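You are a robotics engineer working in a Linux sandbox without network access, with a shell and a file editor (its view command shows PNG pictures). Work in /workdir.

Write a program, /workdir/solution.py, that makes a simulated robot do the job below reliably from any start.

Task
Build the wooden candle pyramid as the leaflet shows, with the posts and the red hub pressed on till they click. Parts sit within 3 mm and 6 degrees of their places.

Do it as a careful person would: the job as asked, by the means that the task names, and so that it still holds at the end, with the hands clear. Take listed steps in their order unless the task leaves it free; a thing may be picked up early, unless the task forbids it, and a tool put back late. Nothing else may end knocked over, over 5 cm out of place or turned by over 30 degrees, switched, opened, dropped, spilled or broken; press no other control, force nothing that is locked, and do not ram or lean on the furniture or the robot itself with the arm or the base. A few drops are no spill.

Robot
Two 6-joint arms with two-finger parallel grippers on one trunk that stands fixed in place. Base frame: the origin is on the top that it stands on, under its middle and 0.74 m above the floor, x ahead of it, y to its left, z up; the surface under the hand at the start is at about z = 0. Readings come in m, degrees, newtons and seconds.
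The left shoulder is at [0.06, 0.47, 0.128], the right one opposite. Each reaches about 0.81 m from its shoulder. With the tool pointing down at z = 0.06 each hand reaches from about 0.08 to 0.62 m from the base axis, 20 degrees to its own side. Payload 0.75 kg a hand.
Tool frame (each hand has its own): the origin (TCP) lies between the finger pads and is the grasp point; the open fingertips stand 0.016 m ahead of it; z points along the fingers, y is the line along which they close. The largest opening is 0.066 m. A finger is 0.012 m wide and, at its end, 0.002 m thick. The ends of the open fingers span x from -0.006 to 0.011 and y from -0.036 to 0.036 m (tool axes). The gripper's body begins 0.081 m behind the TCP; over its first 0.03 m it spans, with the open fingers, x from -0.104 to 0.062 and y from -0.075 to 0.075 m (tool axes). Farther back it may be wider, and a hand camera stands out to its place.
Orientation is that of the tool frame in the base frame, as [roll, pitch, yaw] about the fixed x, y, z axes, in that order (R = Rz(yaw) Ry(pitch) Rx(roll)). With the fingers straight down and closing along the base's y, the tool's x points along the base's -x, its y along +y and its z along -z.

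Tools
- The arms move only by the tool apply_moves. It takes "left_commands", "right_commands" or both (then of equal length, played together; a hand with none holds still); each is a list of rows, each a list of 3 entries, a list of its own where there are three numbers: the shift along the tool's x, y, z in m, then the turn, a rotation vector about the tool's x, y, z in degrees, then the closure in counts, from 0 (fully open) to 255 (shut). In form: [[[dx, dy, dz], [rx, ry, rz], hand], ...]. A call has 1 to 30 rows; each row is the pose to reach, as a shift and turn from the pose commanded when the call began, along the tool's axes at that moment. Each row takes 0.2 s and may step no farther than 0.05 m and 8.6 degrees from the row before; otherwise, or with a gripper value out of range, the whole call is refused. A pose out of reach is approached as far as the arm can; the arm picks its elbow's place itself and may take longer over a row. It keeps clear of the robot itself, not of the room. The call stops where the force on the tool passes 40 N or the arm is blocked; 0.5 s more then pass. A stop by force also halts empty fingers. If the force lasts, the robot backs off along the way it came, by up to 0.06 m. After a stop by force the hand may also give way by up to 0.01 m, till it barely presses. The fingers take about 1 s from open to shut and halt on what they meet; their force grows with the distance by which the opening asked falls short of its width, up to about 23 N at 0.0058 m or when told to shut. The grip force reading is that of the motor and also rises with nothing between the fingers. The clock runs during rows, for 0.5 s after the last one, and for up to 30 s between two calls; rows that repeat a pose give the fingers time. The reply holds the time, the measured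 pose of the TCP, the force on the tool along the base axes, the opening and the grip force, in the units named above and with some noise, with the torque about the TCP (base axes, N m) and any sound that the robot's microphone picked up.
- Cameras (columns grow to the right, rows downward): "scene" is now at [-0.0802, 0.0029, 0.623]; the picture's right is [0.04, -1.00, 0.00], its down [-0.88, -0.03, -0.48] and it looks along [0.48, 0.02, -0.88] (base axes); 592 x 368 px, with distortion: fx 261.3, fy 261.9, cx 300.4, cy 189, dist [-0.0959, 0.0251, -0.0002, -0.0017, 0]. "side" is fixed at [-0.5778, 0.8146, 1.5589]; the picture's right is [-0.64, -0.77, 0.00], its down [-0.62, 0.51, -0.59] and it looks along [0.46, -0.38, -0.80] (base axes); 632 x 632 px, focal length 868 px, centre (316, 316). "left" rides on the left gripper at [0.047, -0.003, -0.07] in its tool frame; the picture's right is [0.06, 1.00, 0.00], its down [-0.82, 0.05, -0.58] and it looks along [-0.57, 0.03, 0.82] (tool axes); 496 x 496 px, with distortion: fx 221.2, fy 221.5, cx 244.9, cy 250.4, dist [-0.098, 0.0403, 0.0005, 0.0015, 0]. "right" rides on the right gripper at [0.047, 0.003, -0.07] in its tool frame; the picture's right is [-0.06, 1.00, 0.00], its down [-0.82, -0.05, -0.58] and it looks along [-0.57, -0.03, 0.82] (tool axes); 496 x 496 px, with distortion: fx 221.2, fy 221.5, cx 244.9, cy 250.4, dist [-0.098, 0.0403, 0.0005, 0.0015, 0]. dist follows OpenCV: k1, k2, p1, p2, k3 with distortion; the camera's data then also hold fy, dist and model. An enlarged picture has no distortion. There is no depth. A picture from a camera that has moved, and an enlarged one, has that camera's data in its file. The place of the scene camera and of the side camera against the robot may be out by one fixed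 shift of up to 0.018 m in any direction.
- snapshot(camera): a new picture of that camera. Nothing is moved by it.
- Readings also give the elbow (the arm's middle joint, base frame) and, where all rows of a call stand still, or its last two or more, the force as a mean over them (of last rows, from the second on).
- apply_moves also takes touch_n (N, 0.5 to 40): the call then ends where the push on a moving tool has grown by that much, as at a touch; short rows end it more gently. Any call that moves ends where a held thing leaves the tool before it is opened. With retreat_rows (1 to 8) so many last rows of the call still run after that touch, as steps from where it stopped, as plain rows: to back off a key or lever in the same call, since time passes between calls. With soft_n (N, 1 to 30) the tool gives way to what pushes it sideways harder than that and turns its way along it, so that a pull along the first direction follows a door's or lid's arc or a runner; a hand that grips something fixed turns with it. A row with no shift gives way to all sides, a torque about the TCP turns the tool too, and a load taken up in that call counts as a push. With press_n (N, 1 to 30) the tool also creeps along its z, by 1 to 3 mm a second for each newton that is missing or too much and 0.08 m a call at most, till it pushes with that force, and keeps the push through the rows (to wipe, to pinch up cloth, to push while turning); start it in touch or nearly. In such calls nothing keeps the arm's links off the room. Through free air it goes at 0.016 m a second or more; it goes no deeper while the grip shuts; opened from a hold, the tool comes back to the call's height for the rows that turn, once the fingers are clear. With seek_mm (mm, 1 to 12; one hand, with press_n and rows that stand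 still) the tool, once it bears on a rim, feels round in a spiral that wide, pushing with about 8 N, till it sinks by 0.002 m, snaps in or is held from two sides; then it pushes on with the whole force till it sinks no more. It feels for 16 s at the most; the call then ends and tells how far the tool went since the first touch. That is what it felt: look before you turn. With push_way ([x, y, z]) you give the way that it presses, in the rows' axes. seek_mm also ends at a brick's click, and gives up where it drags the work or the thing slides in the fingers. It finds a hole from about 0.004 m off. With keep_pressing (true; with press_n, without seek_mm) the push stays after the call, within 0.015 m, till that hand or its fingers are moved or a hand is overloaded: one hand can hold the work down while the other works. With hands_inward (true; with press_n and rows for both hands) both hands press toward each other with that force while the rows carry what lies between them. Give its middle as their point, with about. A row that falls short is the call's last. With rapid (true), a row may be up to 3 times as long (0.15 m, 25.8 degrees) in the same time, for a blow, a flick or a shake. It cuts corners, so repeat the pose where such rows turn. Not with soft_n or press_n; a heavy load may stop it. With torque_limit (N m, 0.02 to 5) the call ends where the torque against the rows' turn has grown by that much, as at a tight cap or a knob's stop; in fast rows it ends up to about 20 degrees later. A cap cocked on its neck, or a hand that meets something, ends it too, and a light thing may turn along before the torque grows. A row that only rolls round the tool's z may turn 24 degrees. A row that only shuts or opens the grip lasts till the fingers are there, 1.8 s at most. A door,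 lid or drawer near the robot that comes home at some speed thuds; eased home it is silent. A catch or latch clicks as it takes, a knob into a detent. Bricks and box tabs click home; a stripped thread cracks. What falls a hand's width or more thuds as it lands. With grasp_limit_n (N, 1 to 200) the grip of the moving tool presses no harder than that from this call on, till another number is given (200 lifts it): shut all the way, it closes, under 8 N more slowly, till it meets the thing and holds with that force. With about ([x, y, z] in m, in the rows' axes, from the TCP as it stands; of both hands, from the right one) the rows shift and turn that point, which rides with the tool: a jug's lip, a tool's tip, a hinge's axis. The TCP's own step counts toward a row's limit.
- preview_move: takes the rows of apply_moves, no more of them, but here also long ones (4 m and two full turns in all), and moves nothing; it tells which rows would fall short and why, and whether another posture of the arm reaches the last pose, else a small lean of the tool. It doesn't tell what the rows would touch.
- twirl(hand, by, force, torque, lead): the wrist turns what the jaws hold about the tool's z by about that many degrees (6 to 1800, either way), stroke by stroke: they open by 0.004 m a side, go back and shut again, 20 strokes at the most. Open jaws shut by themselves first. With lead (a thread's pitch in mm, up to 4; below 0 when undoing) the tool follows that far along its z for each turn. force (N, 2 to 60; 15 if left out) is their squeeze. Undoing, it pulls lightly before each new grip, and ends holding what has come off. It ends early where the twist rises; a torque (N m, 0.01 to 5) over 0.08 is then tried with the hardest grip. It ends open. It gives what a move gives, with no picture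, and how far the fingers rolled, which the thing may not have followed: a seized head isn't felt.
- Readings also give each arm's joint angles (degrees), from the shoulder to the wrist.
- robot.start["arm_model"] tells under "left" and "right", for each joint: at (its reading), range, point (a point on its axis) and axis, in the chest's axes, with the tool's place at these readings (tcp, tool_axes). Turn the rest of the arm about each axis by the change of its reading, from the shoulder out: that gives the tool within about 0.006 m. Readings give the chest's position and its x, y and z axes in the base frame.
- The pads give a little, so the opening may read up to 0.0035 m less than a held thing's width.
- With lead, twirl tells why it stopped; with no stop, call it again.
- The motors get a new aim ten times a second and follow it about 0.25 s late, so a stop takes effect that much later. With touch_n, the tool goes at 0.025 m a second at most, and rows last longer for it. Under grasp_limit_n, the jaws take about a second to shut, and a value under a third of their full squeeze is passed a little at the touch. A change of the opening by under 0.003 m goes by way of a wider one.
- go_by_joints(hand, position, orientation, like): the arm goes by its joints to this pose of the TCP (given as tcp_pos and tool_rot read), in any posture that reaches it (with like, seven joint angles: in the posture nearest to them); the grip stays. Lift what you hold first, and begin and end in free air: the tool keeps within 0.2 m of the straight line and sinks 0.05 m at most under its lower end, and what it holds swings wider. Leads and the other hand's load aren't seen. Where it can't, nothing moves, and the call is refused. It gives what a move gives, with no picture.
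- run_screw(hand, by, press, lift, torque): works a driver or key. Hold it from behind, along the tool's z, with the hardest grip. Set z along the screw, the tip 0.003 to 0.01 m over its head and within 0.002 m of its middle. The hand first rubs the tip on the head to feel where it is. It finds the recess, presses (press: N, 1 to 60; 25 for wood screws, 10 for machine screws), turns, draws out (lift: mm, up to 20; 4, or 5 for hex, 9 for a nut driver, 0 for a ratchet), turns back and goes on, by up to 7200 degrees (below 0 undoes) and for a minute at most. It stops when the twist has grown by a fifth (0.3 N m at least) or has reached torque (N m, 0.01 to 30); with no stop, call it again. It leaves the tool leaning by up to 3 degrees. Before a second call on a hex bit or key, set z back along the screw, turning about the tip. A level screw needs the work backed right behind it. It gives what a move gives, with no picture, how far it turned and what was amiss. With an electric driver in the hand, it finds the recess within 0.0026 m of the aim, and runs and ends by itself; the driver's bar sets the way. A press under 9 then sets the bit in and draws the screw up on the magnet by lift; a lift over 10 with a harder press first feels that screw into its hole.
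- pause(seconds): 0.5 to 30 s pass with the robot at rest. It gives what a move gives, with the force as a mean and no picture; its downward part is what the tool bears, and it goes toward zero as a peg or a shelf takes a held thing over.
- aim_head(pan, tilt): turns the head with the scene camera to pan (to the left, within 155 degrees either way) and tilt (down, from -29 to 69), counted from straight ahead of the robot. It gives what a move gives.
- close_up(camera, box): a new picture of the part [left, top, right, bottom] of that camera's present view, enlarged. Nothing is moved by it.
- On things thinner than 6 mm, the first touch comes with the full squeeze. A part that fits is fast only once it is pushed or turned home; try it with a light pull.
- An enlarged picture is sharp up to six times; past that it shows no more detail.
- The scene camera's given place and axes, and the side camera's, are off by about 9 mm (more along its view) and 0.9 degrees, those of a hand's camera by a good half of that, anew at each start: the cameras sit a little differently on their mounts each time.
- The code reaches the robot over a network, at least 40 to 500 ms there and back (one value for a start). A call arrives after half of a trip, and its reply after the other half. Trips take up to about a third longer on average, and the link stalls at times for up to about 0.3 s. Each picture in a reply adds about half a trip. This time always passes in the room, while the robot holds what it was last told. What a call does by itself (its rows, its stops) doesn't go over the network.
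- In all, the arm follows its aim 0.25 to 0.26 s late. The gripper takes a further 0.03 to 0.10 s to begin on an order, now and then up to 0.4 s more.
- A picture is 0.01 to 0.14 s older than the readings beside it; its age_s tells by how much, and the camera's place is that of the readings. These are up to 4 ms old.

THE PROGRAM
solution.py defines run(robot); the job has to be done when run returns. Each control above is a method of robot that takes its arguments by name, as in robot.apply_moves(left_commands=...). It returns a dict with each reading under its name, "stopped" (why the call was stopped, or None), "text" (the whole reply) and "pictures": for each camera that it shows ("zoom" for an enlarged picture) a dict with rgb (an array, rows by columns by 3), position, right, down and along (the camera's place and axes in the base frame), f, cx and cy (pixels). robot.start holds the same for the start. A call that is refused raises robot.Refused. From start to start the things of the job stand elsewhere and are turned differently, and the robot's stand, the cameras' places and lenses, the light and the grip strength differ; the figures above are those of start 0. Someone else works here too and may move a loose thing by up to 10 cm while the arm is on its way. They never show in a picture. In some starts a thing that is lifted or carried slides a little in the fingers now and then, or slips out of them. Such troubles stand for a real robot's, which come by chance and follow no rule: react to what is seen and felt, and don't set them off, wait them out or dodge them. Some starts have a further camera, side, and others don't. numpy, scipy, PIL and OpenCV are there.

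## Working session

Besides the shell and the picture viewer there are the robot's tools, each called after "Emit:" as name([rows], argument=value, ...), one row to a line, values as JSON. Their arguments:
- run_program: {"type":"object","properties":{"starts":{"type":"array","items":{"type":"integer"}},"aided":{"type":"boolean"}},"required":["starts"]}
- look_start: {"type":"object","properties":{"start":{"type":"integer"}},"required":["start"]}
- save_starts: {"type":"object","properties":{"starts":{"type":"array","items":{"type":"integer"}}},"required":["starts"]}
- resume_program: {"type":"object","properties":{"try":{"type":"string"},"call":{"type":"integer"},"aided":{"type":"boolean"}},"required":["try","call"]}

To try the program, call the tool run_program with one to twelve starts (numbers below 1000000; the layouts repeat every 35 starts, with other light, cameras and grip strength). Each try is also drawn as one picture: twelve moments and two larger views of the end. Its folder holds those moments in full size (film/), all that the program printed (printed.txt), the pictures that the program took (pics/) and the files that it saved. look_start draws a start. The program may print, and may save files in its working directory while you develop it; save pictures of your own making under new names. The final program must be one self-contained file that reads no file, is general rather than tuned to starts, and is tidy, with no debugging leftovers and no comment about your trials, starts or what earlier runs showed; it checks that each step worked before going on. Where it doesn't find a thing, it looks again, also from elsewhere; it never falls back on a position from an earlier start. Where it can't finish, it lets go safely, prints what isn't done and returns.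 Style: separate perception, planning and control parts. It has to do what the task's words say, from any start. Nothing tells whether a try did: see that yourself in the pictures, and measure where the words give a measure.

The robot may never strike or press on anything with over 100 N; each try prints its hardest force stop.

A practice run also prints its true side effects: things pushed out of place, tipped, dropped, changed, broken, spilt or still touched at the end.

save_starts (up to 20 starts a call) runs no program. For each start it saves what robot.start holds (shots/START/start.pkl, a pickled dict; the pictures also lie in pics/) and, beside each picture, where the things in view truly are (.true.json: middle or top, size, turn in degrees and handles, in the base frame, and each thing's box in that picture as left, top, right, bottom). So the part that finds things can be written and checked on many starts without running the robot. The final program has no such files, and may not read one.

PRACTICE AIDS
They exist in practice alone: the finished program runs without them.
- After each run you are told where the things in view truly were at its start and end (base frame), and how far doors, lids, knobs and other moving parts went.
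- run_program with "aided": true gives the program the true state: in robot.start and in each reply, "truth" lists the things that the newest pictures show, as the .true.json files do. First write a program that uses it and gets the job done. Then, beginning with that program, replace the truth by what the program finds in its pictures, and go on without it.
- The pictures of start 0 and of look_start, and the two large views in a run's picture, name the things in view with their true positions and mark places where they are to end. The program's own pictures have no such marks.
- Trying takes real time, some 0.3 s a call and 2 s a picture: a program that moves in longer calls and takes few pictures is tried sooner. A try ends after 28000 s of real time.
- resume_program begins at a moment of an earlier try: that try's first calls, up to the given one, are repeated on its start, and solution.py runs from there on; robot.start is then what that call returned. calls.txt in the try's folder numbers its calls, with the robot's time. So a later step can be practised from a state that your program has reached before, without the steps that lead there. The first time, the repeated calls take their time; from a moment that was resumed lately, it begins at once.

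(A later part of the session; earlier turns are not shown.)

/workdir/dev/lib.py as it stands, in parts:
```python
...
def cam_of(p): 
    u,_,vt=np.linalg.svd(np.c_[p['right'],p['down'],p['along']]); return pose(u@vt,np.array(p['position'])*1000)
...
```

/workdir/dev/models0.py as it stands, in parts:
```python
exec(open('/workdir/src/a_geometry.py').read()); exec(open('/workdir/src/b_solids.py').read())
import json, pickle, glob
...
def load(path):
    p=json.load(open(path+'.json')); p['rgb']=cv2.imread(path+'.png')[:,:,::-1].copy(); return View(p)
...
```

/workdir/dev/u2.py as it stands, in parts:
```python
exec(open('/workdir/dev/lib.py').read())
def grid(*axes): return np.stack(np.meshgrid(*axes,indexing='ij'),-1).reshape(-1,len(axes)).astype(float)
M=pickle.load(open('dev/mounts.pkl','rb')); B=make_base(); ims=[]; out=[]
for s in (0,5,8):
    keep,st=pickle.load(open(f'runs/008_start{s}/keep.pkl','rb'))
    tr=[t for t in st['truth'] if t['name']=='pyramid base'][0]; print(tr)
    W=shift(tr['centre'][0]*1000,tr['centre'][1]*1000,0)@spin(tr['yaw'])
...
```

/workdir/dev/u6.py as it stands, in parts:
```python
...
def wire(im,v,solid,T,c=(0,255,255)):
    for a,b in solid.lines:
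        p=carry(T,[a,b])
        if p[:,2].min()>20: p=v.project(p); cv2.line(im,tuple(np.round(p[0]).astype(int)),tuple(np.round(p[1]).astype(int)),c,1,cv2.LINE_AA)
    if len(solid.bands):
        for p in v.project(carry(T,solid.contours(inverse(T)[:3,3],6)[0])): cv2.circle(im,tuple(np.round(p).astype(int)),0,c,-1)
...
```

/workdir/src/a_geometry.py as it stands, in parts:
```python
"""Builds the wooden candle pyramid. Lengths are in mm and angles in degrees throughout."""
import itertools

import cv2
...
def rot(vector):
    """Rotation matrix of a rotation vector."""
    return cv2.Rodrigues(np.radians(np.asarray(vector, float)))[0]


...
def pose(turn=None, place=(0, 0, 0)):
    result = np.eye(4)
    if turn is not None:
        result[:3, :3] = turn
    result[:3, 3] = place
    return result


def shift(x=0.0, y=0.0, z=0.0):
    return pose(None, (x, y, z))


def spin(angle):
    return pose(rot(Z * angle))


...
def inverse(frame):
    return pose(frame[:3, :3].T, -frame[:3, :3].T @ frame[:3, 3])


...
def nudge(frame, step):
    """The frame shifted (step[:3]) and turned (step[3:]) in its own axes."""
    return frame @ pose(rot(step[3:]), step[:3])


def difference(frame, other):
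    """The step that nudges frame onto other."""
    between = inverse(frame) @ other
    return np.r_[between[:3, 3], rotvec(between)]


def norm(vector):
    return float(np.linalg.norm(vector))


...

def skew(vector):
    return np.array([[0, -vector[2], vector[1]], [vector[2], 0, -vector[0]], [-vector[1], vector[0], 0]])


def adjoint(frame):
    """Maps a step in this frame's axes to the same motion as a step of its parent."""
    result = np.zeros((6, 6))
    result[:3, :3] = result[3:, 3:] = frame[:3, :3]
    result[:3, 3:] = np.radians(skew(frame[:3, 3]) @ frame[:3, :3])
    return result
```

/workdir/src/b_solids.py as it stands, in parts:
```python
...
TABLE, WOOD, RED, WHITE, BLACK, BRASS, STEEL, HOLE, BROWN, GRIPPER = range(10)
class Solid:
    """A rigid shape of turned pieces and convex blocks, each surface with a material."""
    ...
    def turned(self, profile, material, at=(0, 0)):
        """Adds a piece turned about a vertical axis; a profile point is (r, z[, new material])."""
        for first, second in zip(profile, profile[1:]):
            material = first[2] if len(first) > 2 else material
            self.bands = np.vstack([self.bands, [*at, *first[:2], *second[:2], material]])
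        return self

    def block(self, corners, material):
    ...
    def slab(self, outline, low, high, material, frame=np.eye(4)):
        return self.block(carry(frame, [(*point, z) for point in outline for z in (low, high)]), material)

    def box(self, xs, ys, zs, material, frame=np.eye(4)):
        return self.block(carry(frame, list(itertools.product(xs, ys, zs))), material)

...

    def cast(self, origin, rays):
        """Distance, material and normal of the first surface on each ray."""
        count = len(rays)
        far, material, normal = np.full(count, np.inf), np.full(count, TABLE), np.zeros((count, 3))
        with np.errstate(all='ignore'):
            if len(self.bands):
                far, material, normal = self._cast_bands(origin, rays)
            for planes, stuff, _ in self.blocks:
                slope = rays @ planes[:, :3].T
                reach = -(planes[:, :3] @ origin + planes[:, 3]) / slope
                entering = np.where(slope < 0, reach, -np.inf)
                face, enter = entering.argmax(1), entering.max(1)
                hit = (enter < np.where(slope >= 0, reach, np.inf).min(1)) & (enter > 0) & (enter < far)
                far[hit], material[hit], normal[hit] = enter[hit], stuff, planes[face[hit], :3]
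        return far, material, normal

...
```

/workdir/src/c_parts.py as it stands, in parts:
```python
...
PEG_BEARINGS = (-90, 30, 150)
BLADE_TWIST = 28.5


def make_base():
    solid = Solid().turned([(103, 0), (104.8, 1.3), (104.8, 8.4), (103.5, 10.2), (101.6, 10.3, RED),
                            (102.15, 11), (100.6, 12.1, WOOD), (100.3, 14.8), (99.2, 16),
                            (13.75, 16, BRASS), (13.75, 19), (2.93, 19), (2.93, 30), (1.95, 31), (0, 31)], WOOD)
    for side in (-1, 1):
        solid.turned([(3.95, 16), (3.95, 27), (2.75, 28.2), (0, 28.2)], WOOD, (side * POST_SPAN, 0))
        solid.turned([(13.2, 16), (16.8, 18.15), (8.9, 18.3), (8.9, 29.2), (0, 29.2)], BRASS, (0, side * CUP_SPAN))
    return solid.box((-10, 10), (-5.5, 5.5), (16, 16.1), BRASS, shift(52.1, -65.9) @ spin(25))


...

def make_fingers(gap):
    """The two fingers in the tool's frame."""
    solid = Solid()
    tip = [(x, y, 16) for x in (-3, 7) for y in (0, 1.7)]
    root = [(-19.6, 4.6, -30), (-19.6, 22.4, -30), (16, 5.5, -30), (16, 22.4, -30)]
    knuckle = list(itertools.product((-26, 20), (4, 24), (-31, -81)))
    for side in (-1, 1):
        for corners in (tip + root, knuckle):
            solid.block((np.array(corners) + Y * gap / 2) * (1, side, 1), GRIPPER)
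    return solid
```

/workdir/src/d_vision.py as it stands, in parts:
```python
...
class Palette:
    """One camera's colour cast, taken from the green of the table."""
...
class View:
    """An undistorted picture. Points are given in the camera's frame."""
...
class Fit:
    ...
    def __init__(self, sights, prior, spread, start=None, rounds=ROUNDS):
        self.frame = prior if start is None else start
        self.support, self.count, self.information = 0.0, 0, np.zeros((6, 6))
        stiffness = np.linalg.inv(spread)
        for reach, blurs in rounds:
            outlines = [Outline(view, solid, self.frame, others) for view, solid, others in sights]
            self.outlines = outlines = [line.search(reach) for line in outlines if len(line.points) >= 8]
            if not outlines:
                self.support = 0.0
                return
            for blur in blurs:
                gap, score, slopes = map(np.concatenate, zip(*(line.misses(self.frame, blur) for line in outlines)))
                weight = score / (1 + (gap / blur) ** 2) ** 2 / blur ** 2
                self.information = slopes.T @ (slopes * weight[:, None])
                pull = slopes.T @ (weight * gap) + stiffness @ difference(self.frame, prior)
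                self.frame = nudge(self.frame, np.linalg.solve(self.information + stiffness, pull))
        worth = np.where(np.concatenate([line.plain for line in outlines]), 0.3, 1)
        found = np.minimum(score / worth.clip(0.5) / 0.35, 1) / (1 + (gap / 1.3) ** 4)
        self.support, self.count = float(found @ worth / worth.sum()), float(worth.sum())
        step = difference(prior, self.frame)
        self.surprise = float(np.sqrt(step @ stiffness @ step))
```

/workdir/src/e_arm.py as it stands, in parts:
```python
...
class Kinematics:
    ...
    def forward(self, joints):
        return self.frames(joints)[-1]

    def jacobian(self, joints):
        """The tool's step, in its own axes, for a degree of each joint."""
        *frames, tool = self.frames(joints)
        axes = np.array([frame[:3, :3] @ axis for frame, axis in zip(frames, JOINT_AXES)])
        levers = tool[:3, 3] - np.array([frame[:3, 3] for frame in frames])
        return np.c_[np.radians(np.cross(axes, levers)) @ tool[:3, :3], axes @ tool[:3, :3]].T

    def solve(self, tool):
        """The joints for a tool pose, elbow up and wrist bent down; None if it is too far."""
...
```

View /workdir/pics/a.png

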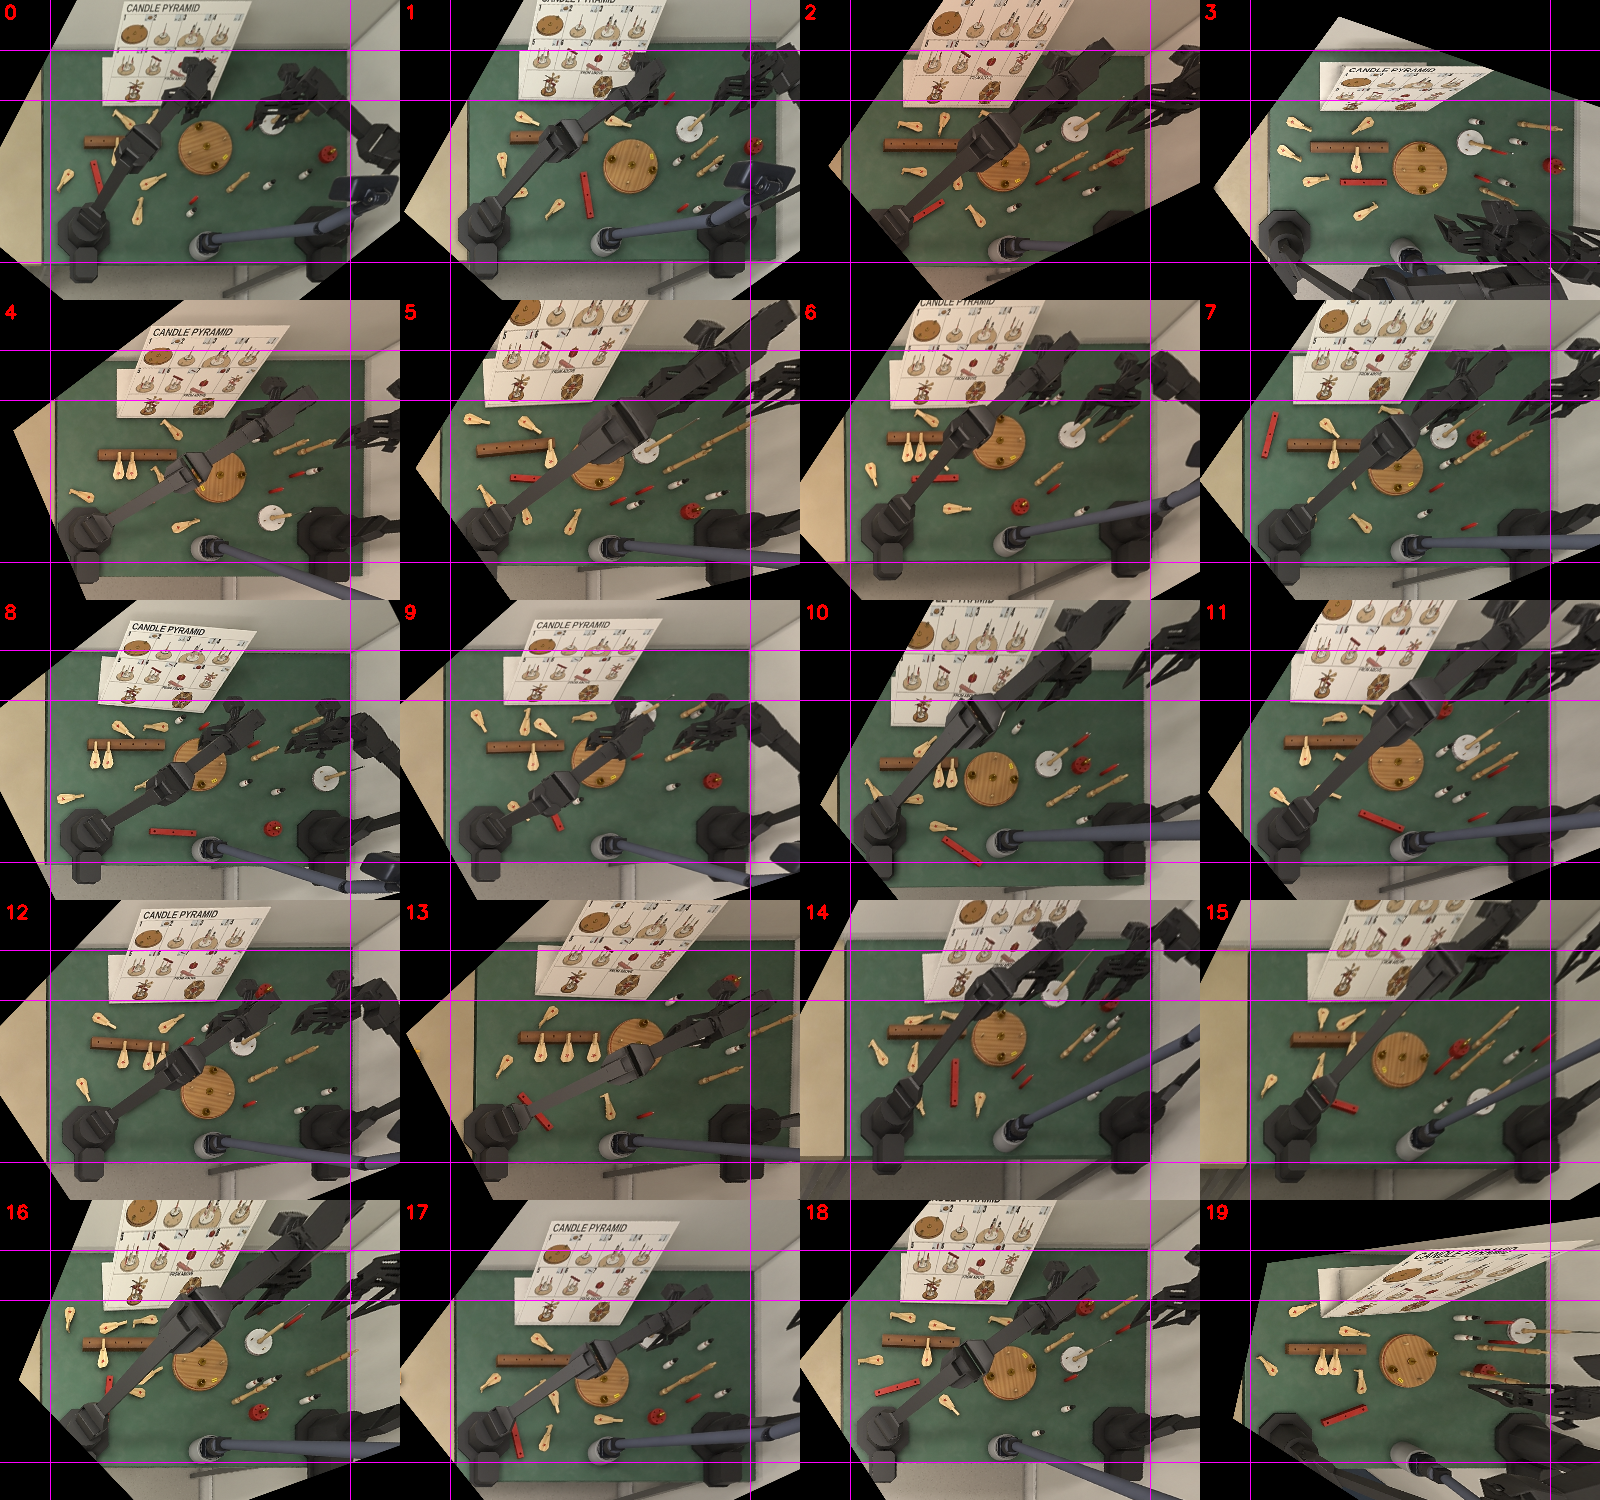

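```bash
cd /workdir; export OMP_NUM_THREADS=1
python3 - <<'E'
p='src/b_solids.py'; s=open(p).read()
s=s.replace('''    def cast(self, origin, rays):
''','''    def cloud(self, spacing):
        """Points all over the surface."""
        points = [corners for _, _, corners in self.blocks]
        for start, end in self.lines:
            points.append(np.linspace(start, end, int(norm(end - start) / spacing) + 2)[1:-1])
        for planes, _, corners in self.blocks:
            inner = grid(*(np.arange(low + spacing / 2, high, spacing) for low, high in zip(corners.min(0), corners.max(0))))
            depth = inner @ planes[:, :3].T + planes[:, 3]
            skin = inner - planes[depth.argmax(1), :3] * depth.max(1)[:, None]
            points.append(skin[(depth.max(1) < 0) & (depth.max(1) > -spacing)])
        for x, y, r0, z0, r1, z1, _ in self.bands:
            for r, z in np.linspace((r0, z0), (r1, z1), int(np.hypot(r1 - r0, z1 - z0) / spacing) + 2)[1:]:
                angle = np.linspace(0, 2 * np.pi, int(2 * np.pi * r / spacing) + 4, endpoint=False)
                points.append(np.c_[x + r * np.cos(angle), y + r * np.sin(angle), np.full_like(angle, z)])
        return np.vstack(points)

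    def distance(self, points):
        """How far at least each point lies outside the solid."""
        result = np.full(len(points), np.inf)
        if len(self.bands):
            x, y, r0, z0, r1, z1, _ = self.bands[self.bands[:, 3] != self.bands[:, 5]].T
            out = np.hypot(points[:, :1] - x, points[:, 1:2] - y) - np.maximum(r0, r1)
            up = np.abs(points[:, 2:] - (z0 + z1) / 2) - np.abs(z1 - z0) / 2
            result = (np.hypot(out.clip(0), up.clip(0)) + np.maximum(out, up).clip(None, 0)).min(1, initial=np.inf)
        for planes, _, _ in self.blocks:
            result = np.minimum(result, (points @ planes[:, :3].T + planes[:, 3]).max(1))
        return result

    def cast(self, origin, rays):
''')
open(p,'w').write(s)
p='src/a_geometry.py'; s=open(p).read()
s=s.replace('''def skew(vector):''','''def grid(*axes):
    return np.stack(np.meshgrid(*axes, indexing='ij'), -1).reshape(-1, len(axes)).astype(float)


def skew(vector):''')
s=s.replace("import itertools\n","import functools\nimport itertools\n")
open(p,'w').write(s)
p='src/c_parts.py'; s=open(p).read()
s=s.replace("    return solid.box((-10, 10), (-5.5, 5.5), (16, 16.1), BRASS, shift(52.1, -65.9) @ spin(25))\n","    return solid\n")
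s=s[:s.index('def make_fingers')]
s+='''def make_rack():
    solid = Solid().box((-18, 18), (-155, 155), (0, 14), BROWN)
    for y in range(-125, 126, 50):
        solid.box((-3.5, 3.5), (y - 2.5, y + 2.5), (13.95, 14.02), HOLE)
    return solid


def make_leaflet():
    """The card stands like a roof; its origin is the middle of its front edge."""
    return Solid().slab([(0, 0), (195, 0), (97, 283)], -212, 212, WHITE, pose(rot(X * 90)))


@functools.lru_cache(64)
def make_fingers(gap, knuckles=True):
    """The two fingers in the tool's frame."""
    solid = Solid()
    tip = [(x, y, FINGER_TIP) for x in (-3, 7) for y in (0, 1.7)]
    root = [(-19.6, 4.6, -30), (-19.6, 22.4, -30), (16, 5.5, -30), (16, 22.4, -30)]
    knuckle = list(itertools.product((-27, 26), (4, 27), (-31, -81)))
    for side in (-1, 1):
        for corners in (tip + root, knuckle)[:1 + knuckles]:
            solid.block((np.array(corners) + Y * gap / 2) * (1, side, 1), GRIPPER)
    return solid


def make_palm():
    """The gripper's rail, motor and two cameras, in the tool's frame."""
    solid = Solid().box((-22, 22), (-75, 75), (-114, -81), GRIPPER).box((-30, 24), (-21, 21), (-165, -110), GRIPPER)
    housing = [(-58, -118), (-97, -98), (-114, -124), (-74, -148), (-24, -140), (-24, -120)]
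    return solid.box((22, 62), (-11, 11), (-98, -69), GRIPPER).slab(housing, -23, 23, GRIPPER, pose(rot(X * 90)))


def make_links():
    """The arm's links, each in the frame of the joint that moves it."""
    links = ([((-45, 45), (-52, 52), (-55, 25))],
             [((-22, 22), (-52, 52), (-20, 50)), ((-17, 17), (-17, 17), (50, 290)), ((-20, 82), (-50, 50), (268, 322))],
             [((-20, 20), (-50, 50), (-20, 45)), ((-17, 17), (-17, 17), (45, 200))],
             [((-24, 28), (-32, 32), (-100, 16))],
             [((-45, 20), (-24, 24), (-20, 45))])
    return [functools.reduce(lambda solid, box: solid.box(*box, GRIPPER), boxes, Solid()) for boxes in links]


def make_stand():
    """The fixed parts of the robot: the arms' feet and the head's mast."""
    solid = Solid().turned([(48, 0), (48, 60), (28, 60), (28, 125), (0, 125)], GRIPPER)
    solid.box((-24, 24), (-24, 24), (0, 520), GRIPPER, pose(rot(Y * -19.5), (0, 0, 110)))
    for y in (-470, 470):
        solid.turned([(106, 0), (106, 14), (70, 14), (70, 78), (0, 78)], GRIPPER, (60, y))
        solid.box((-130, 0), (y - 50, y + 50), (0, 50), GRIPPER)
    return solid
'''
s=s.replace("BLADE_TWIST = 28.5\n","BLADE_TWIST = 28.5\nFINGER_TIP = 16\n")
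open(p,'w').write(s)

p='src/d_vision.py'; s=open(p).read()
s=s.replace("""                weight = score / (1 + (gap / blur) ** 2) ** 2 / blur ** 2
                self.information = slopes.T @ (slopes * weight[:, None])
                pull = slopes.T @ (weight * gap) + stiffness @ difference(self.frame, prior)
                self.frame = nudge(self.frame, np.linalg.solve(self.information + stiffness, pull))
""","""                weight = score / (1 + (gap / blur) ** 2) ** 2 * min(1, 30 / len(gap))
                self.information, pull = slopes.T @ (slopes * weight[:, None]), slopes.T @ (weight * gap)
                step = np.linalg.solve(self.information + stiffness, pull + stiffness @ difference(self.frame, prior))
                self.frame, self.pull = nudge(self.frame, step), pull - self.information @ step
""")
s=s.replace("self.support, self.count, self.information = 0.0, 0, np.zeros((6, 6))","self.support, self.count, self.surprise = 0.0, 0, 0.0")
open(p,'w').write(s)
E
cat > src/f_belief.py <<'E'


# ======================================================================================
# Perception: one joint belief about where the hands, the cameras and the things are
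# ======================================================================================

class Body:
    """Anything with a pose. Its uncertain frame follows a known link from its parent."""

    def __init__(self, belief, kind=None):
        self.belief, self.kind = belief, kind
        self.parent, self.link, self.frame = None, np.eye(4), np.eye(4)
        self.slot = belief.enrol(self)

    def world(self):
        local = self.link @ self.frame
        return local if self.parent is None else self.parent.world() @ local

    def slopes(self):
        """The step, in its own axes, that each unknown of the belief gives this body."""
        result = np.zeros((6, len(self.belief.spread)))
        if self.parent is not None:
            result = adjoint(inverse(self.link @ self.frame)) @ self.parent.slopes()
        result[:, self.slot] += np.eye(6)
        return result

    def correct(self, step):
        self.frame = nudge(self.frame, step)

    def put(self, parent, frame, doubt, about=None):
        """Forgets what was known and sets the body anew."""
        self.parent, self.frame = parent, frame
        self.belief.spread[self.slot, :] = self.belief.spread[:, self.slot] = 0
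        self.loosen(doubt, about)
        return self

    def loosen(self, doubt, about=None):
        """Adds doubt: shifts and turns in the frame `about`, by default the parent's axes at the body."""
        about = shift(*self.frame[:3, 3]) if about is None else about
        steps = adjoint(inverse(self.frame) @ about) * doubt
        self.belief.spread[self.slot, self.slot] += steps @ steps.T

    def fade(self, keep, doubt):
        """Lets a passing error die away and a new one of the same size take its place."""
        self.frame = nudge(np.eye(4), keep * difference(np.eye(4), self.frame))
        self.belief.spread[self.slot, :] *= keep
        self.belief.spread[:, self.slot] *= keep
        self.belief.spread[self.slot, self.slot] += (1 - keep ** 2) * np.diag(np.square(doubt))


class Linkage(Body):
    """An arm's end. Its unknowns are the offsets of the joints from their readings."""

    def __init__(self, belief, kinematics):
        super().__init__(belief)
        self.kinematics, self.joints, self.offsets = kinematics, np.zeros(6), np.zeros(6)
        belief.spread[self.slot, self.slot] = np.diag(np.square([0.8, 0.6, 0.8, 2.5, 1.5, 2.5]))

    def world(self):
        return self.kinematics.forward(self.joints + self.offsets)

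    def slopes(self):
        result = np.zeros((6, len(self.belief.spread)))
        result[:, self.slot] = self.kinematics.jacobian(self.joints + self.offsets)
        return result

    def correct(self, step):
        self.offsets = self.offsets + step


class Belief:
    """A Kalman filter with six unknowns for each body."""

    MODEL_ERROR = np.diag(np.square([0.12, 0.12, 0.12, 0.12, 0.12, 0.12]))

    def __init__(self):
        self.bodies, self.spread = [], np.zeros((0, 0))

    def enrol(self, body):
        self.bodies.append(body)
        self.spread = np.pad(self.spread, (0, 6))
        return slice(len(self.spread) - 6, len(self.spread))

    def between(self, viewer, body):
        """The body's frame in the viewer's, its covariance, and its slopes."""
        frame = inverse(viewer.world()) @ body.world()
        slopes = body.slopes() - adjoint(inverse(frame)) @ viewer.slopes()
        return frame, slopes @ self.spread @ slopes.T, slopes

    def learn(self, viewer, body, fit):
        frame, spread, slopes = self.between(viewer, body)
        temper = np.linalg.inv(np.eye(6) + fit.information @ self.MODEL_ERROR)
        information = temper @ fit.information
        pull = temper @ fit.pull + information @ difference(frame, fit.frame)
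        gain = self.spread @ slopes.T @ np.linalg.inv(np.eye(6) + information @ spread)
        for other, step in zip(self.bodies, (gain @ pull).reshape(-1, 6)):
            other.correct(step)
        self.spread = self.spread - gain @ information @ slopes @ self.spread
        self.spread = (self.spread + self.spread.T) / 2
E
cat > dev/u9.py <<'E'
__name__='x'; exec(open('/workdir/dev/u6.py').read())
ims=[]
for i,(lx,ly,lyaw,rx,ry,ryaw) in {0:(580,172,0,432,305,0),8:(560,195,-5,420,293,0)}.items():
  st=pickle.load(open(f'shots/{i}/start.pkl','rb'))
  for c in ('side','scene'):
    p=st['pictures'][c]; v=View(p,Palette(p['rgb'])); C=inverse(cam_of(p)); sc=2
    im=cv2.resize(v.rgb,None,fx=sc,fy=sc,interpolation=cv2.INTER_CUBIC); v.focal*=sc; v.centre=(v.centre+.5)*sc-.5
    wire(im,v,make_leaflet(),C@shift(lx,ly)@spin(lyaw)); wire(im,v,make_rack(),C@shift(rx,ry)@spin(ryaw)); wire(im,v,make_stand(),C)
    ims.append(im[100:900,:1184] if c=='side' else im[:500])
cv2.imwrite('pics/a.png',np.hstack([np.vstack(ims[:2]),np.vstack(ims[2:])])[:,:,::-1])
E
rm -f pics/a.png; python3 dev/u9.py
```

```text
(no output)
```

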